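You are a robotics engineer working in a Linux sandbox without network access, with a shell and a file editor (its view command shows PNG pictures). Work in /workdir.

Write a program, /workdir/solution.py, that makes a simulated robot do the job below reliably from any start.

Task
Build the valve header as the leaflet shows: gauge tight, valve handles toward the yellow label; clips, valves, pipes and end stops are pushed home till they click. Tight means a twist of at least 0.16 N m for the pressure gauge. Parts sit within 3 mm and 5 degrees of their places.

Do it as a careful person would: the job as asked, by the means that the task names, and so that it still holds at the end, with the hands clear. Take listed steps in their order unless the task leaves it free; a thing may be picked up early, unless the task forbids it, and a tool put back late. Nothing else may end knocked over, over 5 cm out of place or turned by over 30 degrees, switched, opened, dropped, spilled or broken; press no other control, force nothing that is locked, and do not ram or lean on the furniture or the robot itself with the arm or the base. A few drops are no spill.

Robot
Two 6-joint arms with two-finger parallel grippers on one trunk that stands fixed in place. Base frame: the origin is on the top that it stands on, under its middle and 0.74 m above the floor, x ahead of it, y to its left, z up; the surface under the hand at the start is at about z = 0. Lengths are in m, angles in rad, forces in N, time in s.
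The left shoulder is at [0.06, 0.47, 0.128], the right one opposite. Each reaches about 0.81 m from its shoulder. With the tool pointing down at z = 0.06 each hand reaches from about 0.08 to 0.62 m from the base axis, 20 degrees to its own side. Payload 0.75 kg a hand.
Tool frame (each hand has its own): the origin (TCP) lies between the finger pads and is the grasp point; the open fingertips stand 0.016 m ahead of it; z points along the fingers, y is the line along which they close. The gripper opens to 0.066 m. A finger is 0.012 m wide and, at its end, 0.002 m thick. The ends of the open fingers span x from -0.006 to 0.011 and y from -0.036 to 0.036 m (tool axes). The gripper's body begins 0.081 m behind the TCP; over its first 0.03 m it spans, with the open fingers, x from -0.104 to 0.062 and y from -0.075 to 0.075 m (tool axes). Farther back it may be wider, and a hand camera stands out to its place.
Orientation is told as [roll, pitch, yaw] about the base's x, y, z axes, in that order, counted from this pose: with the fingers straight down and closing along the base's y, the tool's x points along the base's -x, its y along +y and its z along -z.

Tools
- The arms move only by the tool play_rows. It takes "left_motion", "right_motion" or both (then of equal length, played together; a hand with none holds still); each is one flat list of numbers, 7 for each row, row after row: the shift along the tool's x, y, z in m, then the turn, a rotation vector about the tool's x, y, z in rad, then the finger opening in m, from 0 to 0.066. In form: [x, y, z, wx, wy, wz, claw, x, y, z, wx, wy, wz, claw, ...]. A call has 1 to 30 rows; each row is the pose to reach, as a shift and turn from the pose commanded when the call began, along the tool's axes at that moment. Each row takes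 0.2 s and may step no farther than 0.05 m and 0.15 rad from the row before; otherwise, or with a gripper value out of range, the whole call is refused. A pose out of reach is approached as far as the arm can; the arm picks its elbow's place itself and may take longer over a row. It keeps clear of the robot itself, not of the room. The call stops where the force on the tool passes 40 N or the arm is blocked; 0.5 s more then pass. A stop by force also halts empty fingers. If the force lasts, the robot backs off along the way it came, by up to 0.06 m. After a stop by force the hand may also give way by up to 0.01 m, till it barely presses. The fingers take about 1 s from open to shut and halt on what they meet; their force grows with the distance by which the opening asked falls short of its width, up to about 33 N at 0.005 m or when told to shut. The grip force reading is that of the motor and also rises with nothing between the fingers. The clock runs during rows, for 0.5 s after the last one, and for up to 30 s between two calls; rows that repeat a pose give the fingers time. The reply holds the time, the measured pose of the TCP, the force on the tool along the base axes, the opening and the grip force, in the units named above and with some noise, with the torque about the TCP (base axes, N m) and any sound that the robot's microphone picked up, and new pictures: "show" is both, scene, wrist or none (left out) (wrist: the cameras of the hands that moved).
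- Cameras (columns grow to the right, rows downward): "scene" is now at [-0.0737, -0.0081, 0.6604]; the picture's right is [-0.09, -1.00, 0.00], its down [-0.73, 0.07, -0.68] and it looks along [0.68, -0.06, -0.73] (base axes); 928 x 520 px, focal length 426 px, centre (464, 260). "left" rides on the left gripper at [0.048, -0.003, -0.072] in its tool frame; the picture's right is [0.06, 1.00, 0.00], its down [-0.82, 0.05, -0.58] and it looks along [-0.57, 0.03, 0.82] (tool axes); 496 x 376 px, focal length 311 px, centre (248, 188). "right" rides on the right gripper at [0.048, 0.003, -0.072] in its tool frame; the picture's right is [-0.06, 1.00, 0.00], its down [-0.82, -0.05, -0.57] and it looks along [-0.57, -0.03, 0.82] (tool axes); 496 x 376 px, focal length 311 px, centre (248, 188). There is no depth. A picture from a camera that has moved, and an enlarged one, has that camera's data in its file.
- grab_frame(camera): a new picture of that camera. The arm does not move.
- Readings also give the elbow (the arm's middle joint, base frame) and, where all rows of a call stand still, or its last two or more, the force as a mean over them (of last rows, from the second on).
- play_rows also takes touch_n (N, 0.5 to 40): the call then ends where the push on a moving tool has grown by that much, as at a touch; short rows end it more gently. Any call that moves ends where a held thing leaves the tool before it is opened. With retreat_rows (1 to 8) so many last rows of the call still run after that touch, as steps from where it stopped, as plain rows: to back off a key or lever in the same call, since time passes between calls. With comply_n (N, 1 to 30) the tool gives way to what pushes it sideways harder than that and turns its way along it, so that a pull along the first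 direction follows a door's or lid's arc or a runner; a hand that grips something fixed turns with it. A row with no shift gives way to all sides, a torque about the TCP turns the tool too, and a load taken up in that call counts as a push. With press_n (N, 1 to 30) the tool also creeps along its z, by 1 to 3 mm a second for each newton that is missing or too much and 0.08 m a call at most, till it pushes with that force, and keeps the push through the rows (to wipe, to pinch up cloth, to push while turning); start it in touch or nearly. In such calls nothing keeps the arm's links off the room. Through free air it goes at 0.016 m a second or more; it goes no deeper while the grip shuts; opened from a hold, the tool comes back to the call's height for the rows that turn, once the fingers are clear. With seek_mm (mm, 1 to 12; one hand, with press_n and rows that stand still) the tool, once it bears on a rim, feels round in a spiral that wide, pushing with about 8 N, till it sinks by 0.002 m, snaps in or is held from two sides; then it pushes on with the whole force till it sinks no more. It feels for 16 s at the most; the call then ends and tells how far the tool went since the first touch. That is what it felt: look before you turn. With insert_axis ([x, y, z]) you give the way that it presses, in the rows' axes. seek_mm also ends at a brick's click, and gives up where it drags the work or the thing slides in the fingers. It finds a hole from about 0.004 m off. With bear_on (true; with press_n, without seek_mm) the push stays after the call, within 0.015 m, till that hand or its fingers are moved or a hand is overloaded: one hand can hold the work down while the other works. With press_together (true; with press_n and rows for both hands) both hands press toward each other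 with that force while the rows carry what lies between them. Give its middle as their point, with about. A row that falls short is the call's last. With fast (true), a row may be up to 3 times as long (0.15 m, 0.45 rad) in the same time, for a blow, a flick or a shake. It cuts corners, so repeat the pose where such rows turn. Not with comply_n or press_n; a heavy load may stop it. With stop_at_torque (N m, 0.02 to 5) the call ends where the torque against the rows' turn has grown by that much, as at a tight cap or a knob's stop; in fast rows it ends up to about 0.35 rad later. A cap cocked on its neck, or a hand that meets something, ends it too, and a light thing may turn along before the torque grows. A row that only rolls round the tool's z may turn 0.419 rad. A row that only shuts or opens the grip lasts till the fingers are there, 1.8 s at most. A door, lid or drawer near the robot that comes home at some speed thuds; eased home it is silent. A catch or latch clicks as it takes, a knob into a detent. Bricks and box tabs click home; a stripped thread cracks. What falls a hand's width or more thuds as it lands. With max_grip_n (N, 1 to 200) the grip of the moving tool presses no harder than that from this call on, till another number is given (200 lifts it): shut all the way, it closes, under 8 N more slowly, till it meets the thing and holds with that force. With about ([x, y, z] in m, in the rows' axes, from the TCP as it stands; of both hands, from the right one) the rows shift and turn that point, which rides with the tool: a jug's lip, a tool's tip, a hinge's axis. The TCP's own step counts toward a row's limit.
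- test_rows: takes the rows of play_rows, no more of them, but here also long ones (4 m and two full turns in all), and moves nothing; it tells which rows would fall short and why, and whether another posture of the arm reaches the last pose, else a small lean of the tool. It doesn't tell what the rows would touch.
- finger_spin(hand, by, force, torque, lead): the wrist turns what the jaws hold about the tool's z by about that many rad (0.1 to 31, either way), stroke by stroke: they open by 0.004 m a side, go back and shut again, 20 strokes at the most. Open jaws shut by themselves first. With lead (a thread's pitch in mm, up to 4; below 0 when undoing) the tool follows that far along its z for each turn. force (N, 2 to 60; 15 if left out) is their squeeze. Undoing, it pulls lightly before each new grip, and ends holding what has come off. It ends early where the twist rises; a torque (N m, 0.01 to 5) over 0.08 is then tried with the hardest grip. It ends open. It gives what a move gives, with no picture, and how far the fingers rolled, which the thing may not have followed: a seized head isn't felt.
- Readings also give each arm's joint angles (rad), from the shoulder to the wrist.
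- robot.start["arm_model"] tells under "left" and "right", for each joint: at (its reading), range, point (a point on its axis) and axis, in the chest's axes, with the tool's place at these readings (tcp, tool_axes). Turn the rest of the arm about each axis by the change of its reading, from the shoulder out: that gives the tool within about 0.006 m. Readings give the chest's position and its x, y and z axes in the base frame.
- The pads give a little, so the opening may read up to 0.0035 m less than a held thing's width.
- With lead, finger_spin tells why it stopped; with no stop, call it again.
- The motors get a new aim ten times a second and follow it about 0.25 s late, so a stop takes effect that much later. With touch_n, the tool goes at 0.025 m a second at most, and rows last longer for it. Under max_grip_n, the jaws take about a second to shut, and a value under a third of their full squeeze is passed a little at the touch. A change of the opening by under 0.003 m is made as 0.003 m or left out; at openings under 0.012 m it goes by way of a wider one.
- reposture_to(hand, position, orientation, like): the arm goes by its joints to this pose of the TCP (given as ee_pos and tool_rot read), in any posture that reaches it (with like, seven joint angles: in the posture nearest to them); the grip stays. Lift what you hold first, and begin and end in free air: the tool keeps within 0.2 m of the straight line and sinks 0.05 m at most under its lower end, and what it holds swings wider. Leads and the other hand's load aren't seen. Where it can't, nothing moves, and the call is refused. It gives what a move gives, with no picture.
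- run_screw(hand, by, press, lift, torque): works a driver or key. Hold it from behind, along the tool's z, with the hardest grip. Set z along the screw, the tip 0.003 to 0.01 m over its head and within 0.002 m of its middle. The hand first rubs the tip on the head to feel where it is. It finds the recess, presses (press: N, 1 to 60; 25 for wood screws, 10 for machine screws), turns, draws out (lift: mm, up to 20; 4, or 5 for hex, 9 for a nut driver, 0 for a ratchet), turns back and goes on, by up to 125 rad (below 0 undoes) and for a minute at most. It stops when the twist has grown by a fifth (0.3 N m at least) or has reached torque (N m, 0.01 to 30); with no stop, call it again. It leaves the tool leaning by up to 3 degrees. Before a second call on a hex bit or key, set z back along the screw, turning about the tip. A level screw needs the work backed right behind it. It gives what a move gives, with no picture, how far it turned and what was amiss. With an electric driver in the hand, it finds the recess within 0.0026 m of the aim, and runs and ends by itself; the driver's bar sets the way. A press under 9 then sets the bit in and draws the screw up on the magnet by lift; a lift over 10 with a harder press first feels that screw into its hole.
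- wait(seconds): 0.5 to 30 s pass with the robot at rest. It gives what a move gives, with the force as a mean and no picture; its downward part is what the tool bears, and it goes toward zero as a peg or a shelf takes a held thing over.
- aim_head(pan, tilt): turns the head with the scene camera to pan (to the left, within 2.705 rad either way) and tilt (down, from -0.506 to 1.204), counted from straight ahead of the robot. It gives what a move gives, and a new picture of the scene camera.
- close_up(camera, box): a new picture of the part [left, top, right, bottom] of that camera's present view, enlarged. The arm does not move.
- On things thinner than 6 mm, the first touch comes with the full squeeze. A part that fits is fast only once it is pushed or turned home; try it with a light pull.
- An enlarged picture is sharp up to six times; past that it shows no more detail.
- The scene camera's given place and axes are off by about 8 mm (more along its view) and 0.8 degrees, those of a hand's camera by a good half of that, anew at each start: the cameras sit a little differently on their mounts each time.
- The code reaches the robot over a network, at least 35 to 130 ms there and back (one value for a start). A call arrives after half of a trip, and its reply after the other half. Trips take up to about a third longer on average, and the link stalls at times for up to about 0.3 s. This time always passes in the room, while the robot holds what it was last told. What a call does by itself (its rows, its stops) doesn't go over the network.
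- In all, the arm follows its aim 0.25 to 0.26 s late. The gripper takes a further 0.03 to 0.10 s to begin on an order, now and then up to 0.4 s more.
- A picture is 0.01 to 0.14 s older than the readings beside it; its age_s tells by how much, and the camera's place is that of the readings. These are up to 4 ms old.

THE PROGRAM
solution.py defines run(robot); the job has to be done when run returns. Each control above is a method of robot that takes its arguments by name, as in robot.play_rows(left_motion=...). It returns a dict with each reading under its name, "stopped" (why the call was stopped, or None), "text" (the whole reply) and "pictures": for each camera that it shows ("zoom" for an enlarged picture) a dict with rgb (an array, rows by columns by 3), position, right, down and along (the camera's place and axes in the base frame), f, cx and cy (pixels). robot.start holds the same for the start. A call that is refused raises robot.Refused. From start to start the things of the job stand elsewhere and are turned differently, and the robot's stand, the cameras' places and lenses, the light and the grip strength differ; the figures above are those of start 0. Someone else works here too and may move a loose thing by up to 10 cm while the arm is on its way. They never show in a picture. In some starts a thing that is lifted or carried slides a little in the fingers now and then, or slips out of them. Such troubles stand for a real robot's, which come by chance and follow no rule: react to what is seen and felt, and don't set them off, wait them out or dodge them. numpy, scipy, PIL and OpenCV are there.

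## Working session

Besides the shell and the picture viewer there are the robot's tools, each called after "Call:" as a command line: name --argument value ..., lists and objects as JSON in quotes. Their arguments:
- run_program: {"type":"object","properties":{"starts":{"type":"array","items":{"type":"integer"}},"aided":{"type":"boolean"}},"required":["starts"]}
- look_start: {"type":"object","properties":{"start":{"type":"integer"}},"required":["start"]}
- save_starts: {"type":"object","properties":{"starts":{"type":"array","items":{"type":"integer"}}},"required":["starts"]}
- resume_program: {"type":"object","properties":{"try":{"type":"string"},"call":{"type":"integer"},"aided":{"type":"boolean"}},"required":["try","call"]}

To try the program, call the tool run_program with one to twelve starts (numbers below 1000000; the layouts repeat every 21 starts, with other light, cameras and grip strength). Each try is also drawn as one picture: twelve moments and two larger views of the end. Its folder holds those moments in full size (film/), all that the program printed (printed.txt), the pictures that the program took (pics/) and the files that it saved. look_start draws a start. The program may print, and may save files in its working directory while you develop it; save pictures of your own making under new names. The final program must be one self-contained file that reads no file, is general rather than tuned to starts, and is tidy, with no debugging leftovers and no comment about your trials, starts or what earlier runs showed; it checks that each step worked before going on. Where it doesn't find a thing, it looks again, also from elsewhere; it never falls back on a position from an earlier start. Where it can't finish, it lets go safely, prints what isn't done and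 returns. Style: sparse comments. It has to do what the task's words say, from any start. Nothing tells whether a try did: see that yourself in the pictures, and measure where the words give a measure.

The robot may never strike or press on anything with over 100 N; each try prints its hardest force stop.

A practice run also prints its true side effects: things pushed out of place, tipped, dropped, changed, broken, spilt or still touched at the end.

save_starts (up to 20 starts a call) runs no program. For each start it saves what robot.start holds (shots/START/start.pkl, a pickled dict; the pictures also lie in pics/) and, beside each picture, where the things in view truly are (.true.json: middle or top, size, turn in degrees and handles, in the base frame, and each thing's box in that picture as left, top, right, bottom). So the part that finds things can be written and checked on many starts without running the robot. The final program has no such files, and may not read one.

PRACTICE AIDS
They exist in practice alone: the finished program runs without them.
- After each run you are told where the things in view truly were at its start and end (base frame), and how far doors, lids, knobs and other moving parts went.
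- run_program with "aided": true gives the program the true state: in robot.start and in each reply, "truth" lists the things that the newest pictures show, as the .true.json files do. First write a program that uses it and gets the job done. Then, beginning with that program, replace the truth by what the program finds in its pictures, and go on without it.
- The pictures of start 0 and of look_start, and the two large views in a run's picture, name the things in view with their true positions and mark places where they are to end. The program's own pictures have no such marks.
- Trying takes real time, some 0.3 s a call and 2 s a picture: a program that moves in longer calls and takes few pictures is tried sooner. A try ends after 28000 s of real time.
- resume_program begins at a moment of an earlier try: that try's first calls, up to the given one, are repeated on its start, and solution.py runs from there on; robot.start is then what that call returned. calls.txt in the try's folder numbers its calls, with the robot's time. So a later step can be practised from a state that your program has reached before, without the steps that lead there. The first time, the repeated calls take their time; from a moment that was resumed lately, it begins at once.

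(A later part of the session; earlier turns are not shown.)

```bash
cd /workdir && cat src/f_hand.py src/e_bench.py
```

```text
# ---------------------------------------------------------------- one arm

SAG = np.array([0, 45, 23, 90, 60, 0]) * 1e-3
PLAY = np.array([5, 7, 7, 2.5, 2.6, 8]) * 1e-3
RUB = np.array([0, .26, .25, 0, 0, 0])
STIFFNESS = np.array([150, 195, 215, 50, 70, 15]) * 1e3
HEAVY = 3.
WRIST_DRAG, TIGHT = .16, .42
MIDDLE = np.array([425., 0, 14])


class Trouble(Exception):
    """A step went wrong and has to be looked at anew."""


class Blocked(Trouble):
    """No grip on a part leads to its place."""


def park_pose(side):
    return pose([350, -540 * side, 270], DOWN)


class Hand:
    """One arm. Joint angles are as read, poses are true ones, by what the hand camera has shown."""

    def __init__(self, robot, side):
        self.robot, self.side = robot, side
        self.name = 'left' if side == LEFT else 'right'
        self.take(robot.start)
        self.aim, self.opening = self.read, OPEN
        self.lens, self.gain = lens(side), 1.
        self.trim = np.zeros((2, 6))
        self.held, self.grip, self.span, self.firm, self.load = None, None, 0., False, 0.
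        self.heard, self.astray, self.loaded_reach = '', False, 655.
        # joint offsets, the bench's shift and turn, and what is left at the tool
        self.error = np.zeros(16)
        self.doubt = np.diag(np.r_[[2 * DEG] * 6, 8, 8, 5, .5 * DEG, [1] * 3, [.35 * DEG] * 3] ** 2)
        self.seen_at = self.q

    def take(self, reply):
        get = lambda key: np.array(reply[f'{self.name}_{key}'], float)
        self.read = pose(get('ee_pos') * 1e3, Rotation.from_euler('xyz', get('tool_rot')).as_matrix() @ DOWN)
        self.q = inverse(self.side, self.read)[0]
        self.width, self.force, self.torque = float(get('width')) * 1e3, get('force'), get('torque')
        self.reply = reply

    def frames(self, error):
        return shifted(turn(error[9] * Z, MIDDLE), error[6:9]), pose(error[10:13], rot(error[13:]))

    def pose(self, q=None, error=None):
        error = self.error if error is None else error
        world, tool = self.frames(error)
        return world @ forward(self.side, (self.q if q is None else q) + error[:6]) @ tool

    def solve(self, T):
        """Joint angles for tool poses, and the room that is left to the limits (below 0 is out of reach)."""
        world, tool = self.frames(self.error)
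        q, short = inverse(self.side, inv(world) @ T @ inv(tool))
        q = q - self.error[:6]
        q[..., 3::2] = (q[..., 3::2] + PI) % (2 * PI) - PI
        return q, np.minimum(q - LOW, HIGH - q).min(-1) - short / 100

    def points(self, q, opening):
        return apply(self.frames(self.error)[0], arm_points(self.side, q + self.error[:6], opening))

    def shape(self, T=None):
        T = self.pose() if T is None else T
        _, wrist, elbow = links(self.side, self.q + self.error[:6])
        arm = [rod(32, -20, norm(b - a), BLACK, a, unit(b - a)) for a, b in ((wrist, elbow), (elbow, shoulder(self.side)))]
        return (finger_shape(self.width) + GRIPPER).at(T) + Shape(arm)

    def slope(self, q):
        T = self.pose(q)
        return np.array([np.r_[gap(T, self.pose(q, self.error + e))] for e in 1e-5 * np.eye(16)]).T * 1e5

    def leeway(self):
        """How far the tool may be from where it is thought to be, after the way since the last look."""
        fade = np.exp(-norm(self.q - self.seen_at) / 1.5)
        self.seen_at = self.q
        self.error[10:] *= fade
        keep = np.r_[np.ones(10), np.full(6, fade)]
        self.doubt = self.doubt * np.outer(keep, keep) + np.diag((1 - keep ** 2) * np.r_[np.zeros(10), [1] * 3, [.35 * DEG] * 3] ** 2)
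        H = self.slope(self.q)
        return np.linalg.cholesky(H @ self.doubt @ H.T + np.diag([.5] * 3 + [.2 * DEG] * 3) ** 2)

    def correct(self, T, cov):
        for _ in range(2):
            H = self.slope(self.q)
            K = self.doubt @ H.T @ np.linalg.inv(H @ self.doubt @ H.T + cov)
            if _ == 0:
                before = self.error
            self.error = before + K @ (np.r_[gap(self.pose(), T)] + H @ (self.error - before))
        self.doubt = self.doubt - K @ H @ self.doubt

    def command(self, q, way, force):
        """What to ask of the soft joints so that they come to q, going this way and exerting this force."""
        T = forward(self.side, q[:, None] + 1e-4 * np.eye(7, 6, -1))
        tip, body = T[..., :3, 3], T[..., 2, 3] - 100 * T[..., 2, 2]
        lever = (body[:, :1] - body[:, 1:]) * 10
        torque = np.einsum('nji,ni->nj', (tip[:, 1:] - tip[:, :1]) * 1e4, np.broadcast_to(force + self.load * Z, (len(q), 3)))
        trim = self.trim.mean(0) + way * (self.trim[1] - self.trim[0]) / 2
        twist = torque / STIFFNESS - SAG * lever
        return q + twist + way * (PLAY + RUB * np.abs(twist)) + trim

    def send(self, aims, opening=None, **options):
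        """Plays commanded poses; tells why the robot stopped, if it did."""
        self.opening = self.opening if opening is None else float(np.clip(opening, 0, OPEN))
        rows, last = [], self.aim
        for T in aims:
            v, w = gap(last, T)
            n = int(max(norm(v) / 48, norm(w) / .145)) + 1
            rows += [blend(last, T, i / n) for i in range(1, n)] + [T]
            last = T
        for i in range(0, len(rows), 30):
            steps = [inv(self.aim) @ T for T in rows[i:i + 30]]
            motion = [float(v) for D in steps for v in (*D[:3, 3] / 1e3, *rotvec(D), self.opening / 1e3)]
            reply = self.robot.play_rows(**{self.name + '_motion': motion}, **options)
            self.take(reply)
            self.heard += str(reply.get('heard', ''))
            self.aim = rows[i:i + 30][-1]
            why = reply['stopped'] or next((key for key in reply if 'out of reach' in key), None)
            if why:
                if 'left the tool' in why:
                    self.lose()
                self.aim, self.astray = self.pushing(0), True
                return why

    def follow(self, path, opening=None, learn=True, **options):
        """Goes along joint angles and leaves the joints at rest in the middle of their friction."""
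        path = np.array(path)
        steps = np.diff(np.vstack([self.q, path]), axis=0)
        way = np.zeros_like(steps)
        for i, step in enumerate(steps):
            way[i] = np.where(np.abs(step) > 2e-4, np.sign(step), way[i - 1])
        moved = np.abs(path - self.q).max(0) > 4e-4
        way *= moved
        self.trim *= np.exp(-np.abs(steps).sum(0).max() / 2)
        rows = np.vstack([path, path[-1], path[-1]]), np.vstack([way, way[-1], 0 * way[-1]])
        why = self.send(forward(self.side, self.command(*rows, np.zeros(3))), opening, **options)
        if why:
            raise Trouble(why)
        if learn:
            miss = np.clip(path[-1] - self.q, -.012, .012) * moved
            self.trim += miss * np.where(way[-1] == np.array([[-1], [1]]), .6, .3)

    def straight(self, T, step):
        """Joint angles along the straight line to a pose, or None."""
        start = self.pose()
        v, w = gap(start, T)
        n = int(max(norm(v) / step, norm(w) * 250 / step)) + 1
        q, room = self.solve(np.array([blend(start, T, i / n) for i in range(n + 1)]))
        if room.min() > min(room[0], 0) - .05 and np.abs(np.diff(q, axis=0)).max() < 1:
            return q[1:]

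    def can_slide(self, T):
        return self.straight(T, 10) is not None

    def slide(self, T, step, **options):
        path = self.straight(T, step)
        if path is None:
            raise Trouble('out of reach')
        self.follow(path, **options)

    def reach(self, T, step, within=1.5):
        """Slides to a pose, and once more if the joints came to rest beside it; tells how far off they are."""
        for _ in range(2):
            self.slide(T, step)
            off = norm((T - self.pose())[:3, 3])
            if off < within:
                break
        return off

    def pushing(self, force):
        """The command with which the arm, where it stands, pushes straight down with a force."""
        lever = jacobian(self.side, self.q)[2]
        way = -np.sign(lever * force) * (np.abs(lever) > 30)
        return forward(self.side, self.command(self.q[None], way, -force * Z)[0])

    def bear(self, force):
        return self.send([self.pushing(force)] * 2)

    def tap(self, T, top):
        """Goes up to a height, over a pose and slowly down to it."""
        here = self.pose()
        up = [shifted(here, (top - here[2, 3]) * s * Z) for s in (.5, 1)]
        down = [shifted(T, z * Z) for z in np.linspace(top - T[2, 3], 0, int((top - T[2, 3]) / 1.5) + 2)]
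        self.follow(self.solve(np.array(up + down[:1] + down))[0], learn=False)

    def twist(self, by):
        """Rolls the tool clockwise till it meets a firm twist; tells by how much the twist has grown."""
        felt = lambda: -self.torque @ self.read[:3, 2]
        self.send([self.aim @ turn(.1 * Z)])
        left = by - .1
        while left > .01:
            step = min(left, .03 if felt() > WRIST_DRAG + .1 else .6)
            self.send([self.aim @ turn(step * s * Z) for s in np.linspace(0, 1, int(step / .11) + 2)[1:]], stop_at_torque=.45)
            left -= step
            if felt() > WRIST_DRAG + TIGHT:
                break
        return felt() - WRIST_DRAG

    def raised(self, q, by):
        """Joint angles with the tool higher by so much, and nearer to the shoulder if need be."""
        T = self.pose(q)
        for inward in (0, .3, .7, 1.2):
            up, room = self.solve(shifted(T, by * (Z + inward * unit((shoulder(self.side) - T[:3, 3]) * [1, 1, 0]))))
            if room > 0 and np.abs(up - q).max() < 1.2 and up[2] > (BENT if self.load > HEAVY else min(q[2] - .05, .8)):
                return up
        return q - np.array([0, by / 500, 0, 0, 0, 0])

    def rise(self, by):
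        self.follow(np.linspace(self.q, self.raised(self.q, by), int(by / 5) + 2)[1:])

    def lift(self, height):
        """Goes up by so much; tells whether it got there."""
        T = shifted(self.pose(), height * Z)
        for _ in range(2):
            try:
                self.slide(T, 8) if self.can_slide(T) else self.rise(T[2, 3] - self.pose()[2, 3])
            except Trouble:
                return False
            if self.pose()[2, 3] > T[2, 3] - 5:
                return True

    def jaws(self, opening, **options):
        why = self.send([self.aim] * 2, opening, **options)
        if why:
            raise Trouble(why)

    def parked(self):
        return norm((self.pose() - park_pose(self.side))[:3, 3]) < 60

    def lose(self):
        if self.held is not None:
            self.held.T = self.held.last = None
        self.held, self.load = None, 0.

    def rest_at(self, q):
        """Goes to joint angles that lie in free air, which also makes sure of the commanded pose."""
        self.trim[:] = 0
        q = self.command(q[None], 0, 0)[0]
        self.aim, self.astray = forward(self.side, q), False
        turns = Rotation.from_matrix(self.aim[:3, :3] @ DOWN).as_euler('xyz')
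        self.take(self.robot.reposture_to(hand=self.name, position=list(self.aim[:3, 3] / 1e3), orientation=list(turns),
                                          like=list(np.insert(q, 2, 0))))

    def view(self, around=None, radius=0):
        """A picture by the hand camera, enlarged on a ball if one is given."""
        if around is None:
            picture = self.robot.grab_frame(camera=self.name)['pictures'][self.name]
        else:
            picture = enlarge(self.robot, self.name, self.pose() @ self.lens, self.wide, around, radius, 3)
        view = View(picture, self.gain)
        self.q = inverse(self.side, view.told @ inv(lens(self.side)))[0]
        view.T = self.pose() @ self.lens
        return view


def enlarge(robot, camera, T, wide, around, radius, most):
    L = apply(inv(T), around)
    centre = wide.centre + wide.f * L[:2] / L[2]
    half = wide.size / 2 * np.clip(2 * radius * wide.f / L[2] / wide.size[1], 1 / most, 1)
    centre = np.clip(centre, half, wide.size - half)
    return robot.close_up(camera=camera, box=[int(round(v)) for v in np.r_[centre - half, centre + half]])['pictures']['zoom']


# ---------------------------------------------------------------- the bench

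TABLE = np.array([[200., -550], [690, 550]])
FOUND, SURE = .48, .65


class Bench:
    """Where everything is, as last seen."""

    def __init__(self):
        self.board = self.mount = None
        self.clutter = []
        self.parts = make_parts()

    def __getitem__(self, name):
        return next(p for p in self.parts if p.name == name)

    def base(self):
        return None if self.board is None else BOARD.at(self.board) + MOUNT.at(self.mount)

    def shape(self, *without):
        placed = [p.shape.at(p.T) for p in self.parts if p.T is not None and p not in without]
        return join([self.base()] + self.clutter + placed)

    def ground(self, P):
        if self.board is None:
            return BOARD_TOP + 0 * P[..., 0]
        x, y, _ = apply(inv(self.board), P).T
        on_board = (BOARD_X[0] < x) & (x < BOARD_X[1]) & (np.abs(y) < BOARD_Y)
        return BOARD_TOP * on_board + 16 * ((np.abs(x) < 55) & (np.abs(y) < 170))

    def on_table(self, p, slack=0):
        inside = (p[:2] > TABLE[0] - slack).all() and (p[:2] < TABLE[1] + slack).all()
        return inside and all(leaflet.distance(p[None]).min() > 25 for leaflet in self.clutter[:1])

    def straddles(self, part, T):
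        return np.ptp(self.ground(apply(T, part.skin))) > 0

    def tipped(self, part, T):
        """How a part at T comes to rest, hanging over an edge if need be."""
        for _ in range(3):
            c, P = part.centre(T), apply(T, part.skin)
            lift = np.c_[np.ones(len(P)), np.cross(P - c, Z)[:, :2]]
            z, *w = linprog([1, 0, 0], -lift, P[:, 2] - self.ground(P), bounds=[(None, None), (-.2, .2), (-.2, .2)]).x
            T = shifted(turn([*w, 0], c) @ T, z * Z)
        return T

    def settled(self, part, T, ray):
        """The pose T, slid along the line of sight till the part lies on what is under it."""
        under = self.base().only(self.base().kind == BOX).near(part.centre(T), part.radius + 40)
        step = ray / abs(ray[2])
        P = apply(T, part.skin)
        for s in np.arange(P[:, 2].min() + 1, -30, -.5):
            if under.distance(P + s * step).min(initial=9) > (-3.5 if s > P[:, 2].min() else -1.3):
                break
        return shifted(T, (s - 1) * step)


class Search:
    """Looks for a part in one view, by the colours that the known things leave unexplained."""

    def __init__(self, view, bench, part, hidden=None, near=None):
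        self.view, self.bench, self.part, self.near = view, bench, part, near
        self.known = join([bench.shape(part), hidden])
        self.cell = max(1.4, part.radius / 22)
        far = view.depth(view.on_level(view.size / 2, 20)) if near is None else max(view.depth(near), 60)
        self.scale = max(1., self.cell * view.f / far)
        size = tuple(np.round(view.size / self.scale).astype(int))
        cells = (np.dstack(np.meshgrid(*map(np.arange, size))) + .5) * self.scale
        P = view.on_level(cells, 25)[..., :2]
        table = (view.rays(cells)[..., 2] < 0) & (P > TABLE[0] - 60).all(-1) & (P < TABLE[1] + 60).all(-1) | (near is not None)
        self.maps = {s: cv2.resize(view.stuff[s], size, interpolation=cv2.INTER_AREA) * table for s in part.stuffs}
        self.free = np.ones(size[::-1], np.float32)
        if self.known is not None:
            k = self.known
            top = k.hulls()[..., 2].max(1)
            flat = (k.stuff == WOOD) | ((top < BOARD_TOP + 18) & (k.half.max(1) > 60) & (k.half.max(1) < 200))
            self.free -= view.paint(k.only(~flat), self.scale)
            for s in self.maps:
                same = (k.stuff == s) | ((s == GREY) & (k.stuff == BLACK))
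                self.maps[s] *= self.free * (1 - cv2.dilate(view.paint(k.only(same), self.scale), np.ones((3, 3))))
        self.any = np.max(list(self.maps.values()), 0)

    def seeds(self):
        view, near, blur = self.view, self.near, self.part.radius / self.cell / 2.5
        heat = np.prod([cv2.GaussianBlur(m, (0, 0), blur) for m in self.maps.values()], 0) ** (1 / len(self.maps))
        if len(self.maps) == 1:
            heat = heat - cv2.GaussianBlur(self.any, (0, 0), 2.5 * blur)
        rows, columns = np.nonzero((heat == cv2.dilate(heat, np.ones((int(3 * blur) | 1,) * 2))) & (heat > .02))
        out = []
        for i in np.argsort(-heat[rows, columns]):
            uv = (np.array([columns[i], rows[i]]) + .5) * self.scale - .5
            p = view.on_level(uv, 25)
            if view.rays(uv)[2] < 0 and self.bench.on_table(p, self.part.radius / 4) and (near is None or norm((p - near)[:2]) < self.part.radius + 15):
                out.append(uv)
        return out[:4]

    def match(self, T, reach):
        """How well the colours agree with the part at T, at the best shift within reach cells."""
        view, shape = self.view, self.part.shape.at(T)
        uv = (view.project(shape.hulls().reshape(-1, 3)) + .5) / self.scale - .5
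        lo = np.maximum(np.floor(uv.min(0)) - 3, -reach).astype(int)
        hi = np.minimum(np.ceil(uv.max(0)) + 4, np.array(self.free.shape[::-1]) + reach).astype(int)
        if (hi - lo).min() < 4:
            return -1., np.zeros(2)
        grid = np.dstack(np.meshgrid(np.arange(lo[0], hi[0]), np.arange(lo[1], hi[1])))
        first, far = shape.cast(view.eye, view.eye + view.rays((grid.reshape(-1, 2) + .5) * self.scale - .5))
        label = np.where(np.isfinite(far), shape.stuff[first], -1).reshape(grid.shape[:2])
        inside = (label >= 0) & (label < WOOD)
        rim = (cv2.dilate((label >= 0).astype(np.uint8), np.ones((7, 7))) > 0) & (label < 0)

        def total(image, template):
            window = cv2.warpAffine(image, np.c_[np.eye(2), reach - lo], tuple(hi - lo + 2 * reach), flags=cv2.INTER_NEAREST)
            return cv2.matchTemplate(window, template.astype(np.float32), cv2.TM_CCORR)

        score = sum(total(m, label == s) for s, m in self.maps.items()) - .25 * total(self.free, inside)
        shown = inside.sum() if reach else .3 * inside.sum() + .7 * total(self.free, inside)
        score = score / (shown + 1) - .6 * total(self.any, rim) / (rim.sum() + 1)
        _, best, _, at = cv2.minMaxLoc(score.astype(np.float32))
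        return best, (np.array(at) - reach) * self.scale

    def placed(self, rest, uv):
        height = self.part.centre(rest)[2]
        level = self.bench.ground(self.view.on_level(uv, BOARD_TOP + height))
        return shifted(rest, self.view.on_level(uv, level + height) - height * Z)

    def variants(self, T):
        """T, and how else a part near an edge may lie and look much the same."""
        part, out = self.part, [T]
        ray = part.centre(T) - self.view.eye
        T = turn(part.lean(T), part.centre(T)) @ T
        for v in (0 * X, 9 * X, -9 * X, 9 * Y, -9 * Y):
            if part.radius < 100 and self.bench.straddles(part, shifted(T, v)):
                levels = [shifted(T, (z - part.foot(T)) * Z) for z in (0, BOARD_TOP)]
                for A in levels + [shifted(self.bench.tipped(part, shifted(T, v)), -v)]:
                    A = shifted(A, (part.centre(A) - part.centre(T))[2] * (ray / ray[2] - Z))
                    if all(angle(A[2, :3], B[2, :3]) > 5 * DEG or abs(part.foot(A) - part.foot(B)) > 10 for B in out):
                        out.append(A)
        return out

    def polish(self, T, shift=2., spin=7., tilt=1.5):
        """The part's pose near T, and how sure that is."""
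        part = self.part
        tilt = max(tilt, 7 * (part.radius < 100 and norm(part.lean(T)) > 5 * DEG))
        S = leeway([shift, shift, .3 if self.view.eye[2] > 500 else 1.2], [tilt, tilt, spin])
        fit = Fit([self.view], part.shape, T, S, self.known, part.middle, tries=200)
        return fit.score + .6 * self.match(fit.T, 0)[0] - .002 * fit.x @ fit.x - self.oddness(fit.T), fit.T

    def oddness(self, T):
        """How far a pose leans, lies inside other things or hangs in the air."""
        part = self.part
        leaning = .17 * ramp(norm(part.lean(T)), 4 * DEG, 10 * DEG)
        if self.known is None or part.kind == 'pipe':
            return leaning
        inside = self.known.near(part.centre(T), part.radius).distance(apply(T, part.skin)).min(0, initial=0)
        return leaning + 1.5 * ramp(inside, -3, -6).mean() + .15 * (9 < part.foot(T) - self.bench.ground(part.centre(T)) < 19)

    def visible(self, T):
        P = apply(T, self.part.skin)
        return np.mean((self.known.cast(self.view.eye, P)[1] > .985) & self.view.inside(self.view.project(P)))

    def candidates(self):
        """The best pose at each likely place, the surest first."""
        step = 7.5 if self.part.radius > 100 else 15
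        places = []
        for uv in self.seeds():
            matches = [(*self.match(self.placed(rest, uv), 16), rest) for rest in self.part.lying(step)]
            places.append(sorted(((s, self.placed(rest, uv + shift)) for s, shift, rest in matches), key=lambda g: -g[0]))
        least, out = max([.08] + [.4 * guesses[0][0] for guesses in places]), []
        for guesses in places:
            chosen = []
            for score, T in guesses:
                alike = [C for C in chosen if norm(C[2, :3] - T[2, :3]) < .1]
                if score > max(least, .55 * guesses[0][0]) and len(alike) < 2 and all(unlike(self.part, T, C) > 1 for C in chosen):
                    chosen.append(T)
            poses = [A for i, T in enumerate(chosen) for A in (self.variants(T) if i < 3 else [T])]
            out.append(surest(self.polish(T, self.cell * 1.5, step / 2) for T in poses))
        return sorted((f for f in out if f[1] is not None and self.bench.on_table(self.part.centre(f[1]))), key=lambda f: -f[0])

    def find(self):
        """The surest pose; a part that fits badly may lean on something."""
        score, T = surest(self.candidates())
        if .2 < score < .6:
            leaning = surest(self.polish(T, 3, 10, 14) for _ in range(3))
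            if leaning[0] > score:
                return leaning
        return score, T

    def explained(self, T):
        """How much of the picture's edges a pose accounts for."""
        return Fit([self.view], self.part.shape, T, leeway(.2, .2), self.known, self.part.middle, False).explained


def surest(found):
    return max(found, key=lambda f: f[0], default=(0., None))


def unlike(part, A, B):
    """How far two poses of a part differ; 1 is 10 mm or 35 degrees."""
    turned = np.arccos(np.clip((np.einsum('ij,nij->n', A[:3, :3], (B @ part.twins)[:, :3, :3]).max() - 1) / 2, -1, 1))
    return max(norm(part.centre(A) - part.centre(B)) / 10, turned / (35 * DEG))
```

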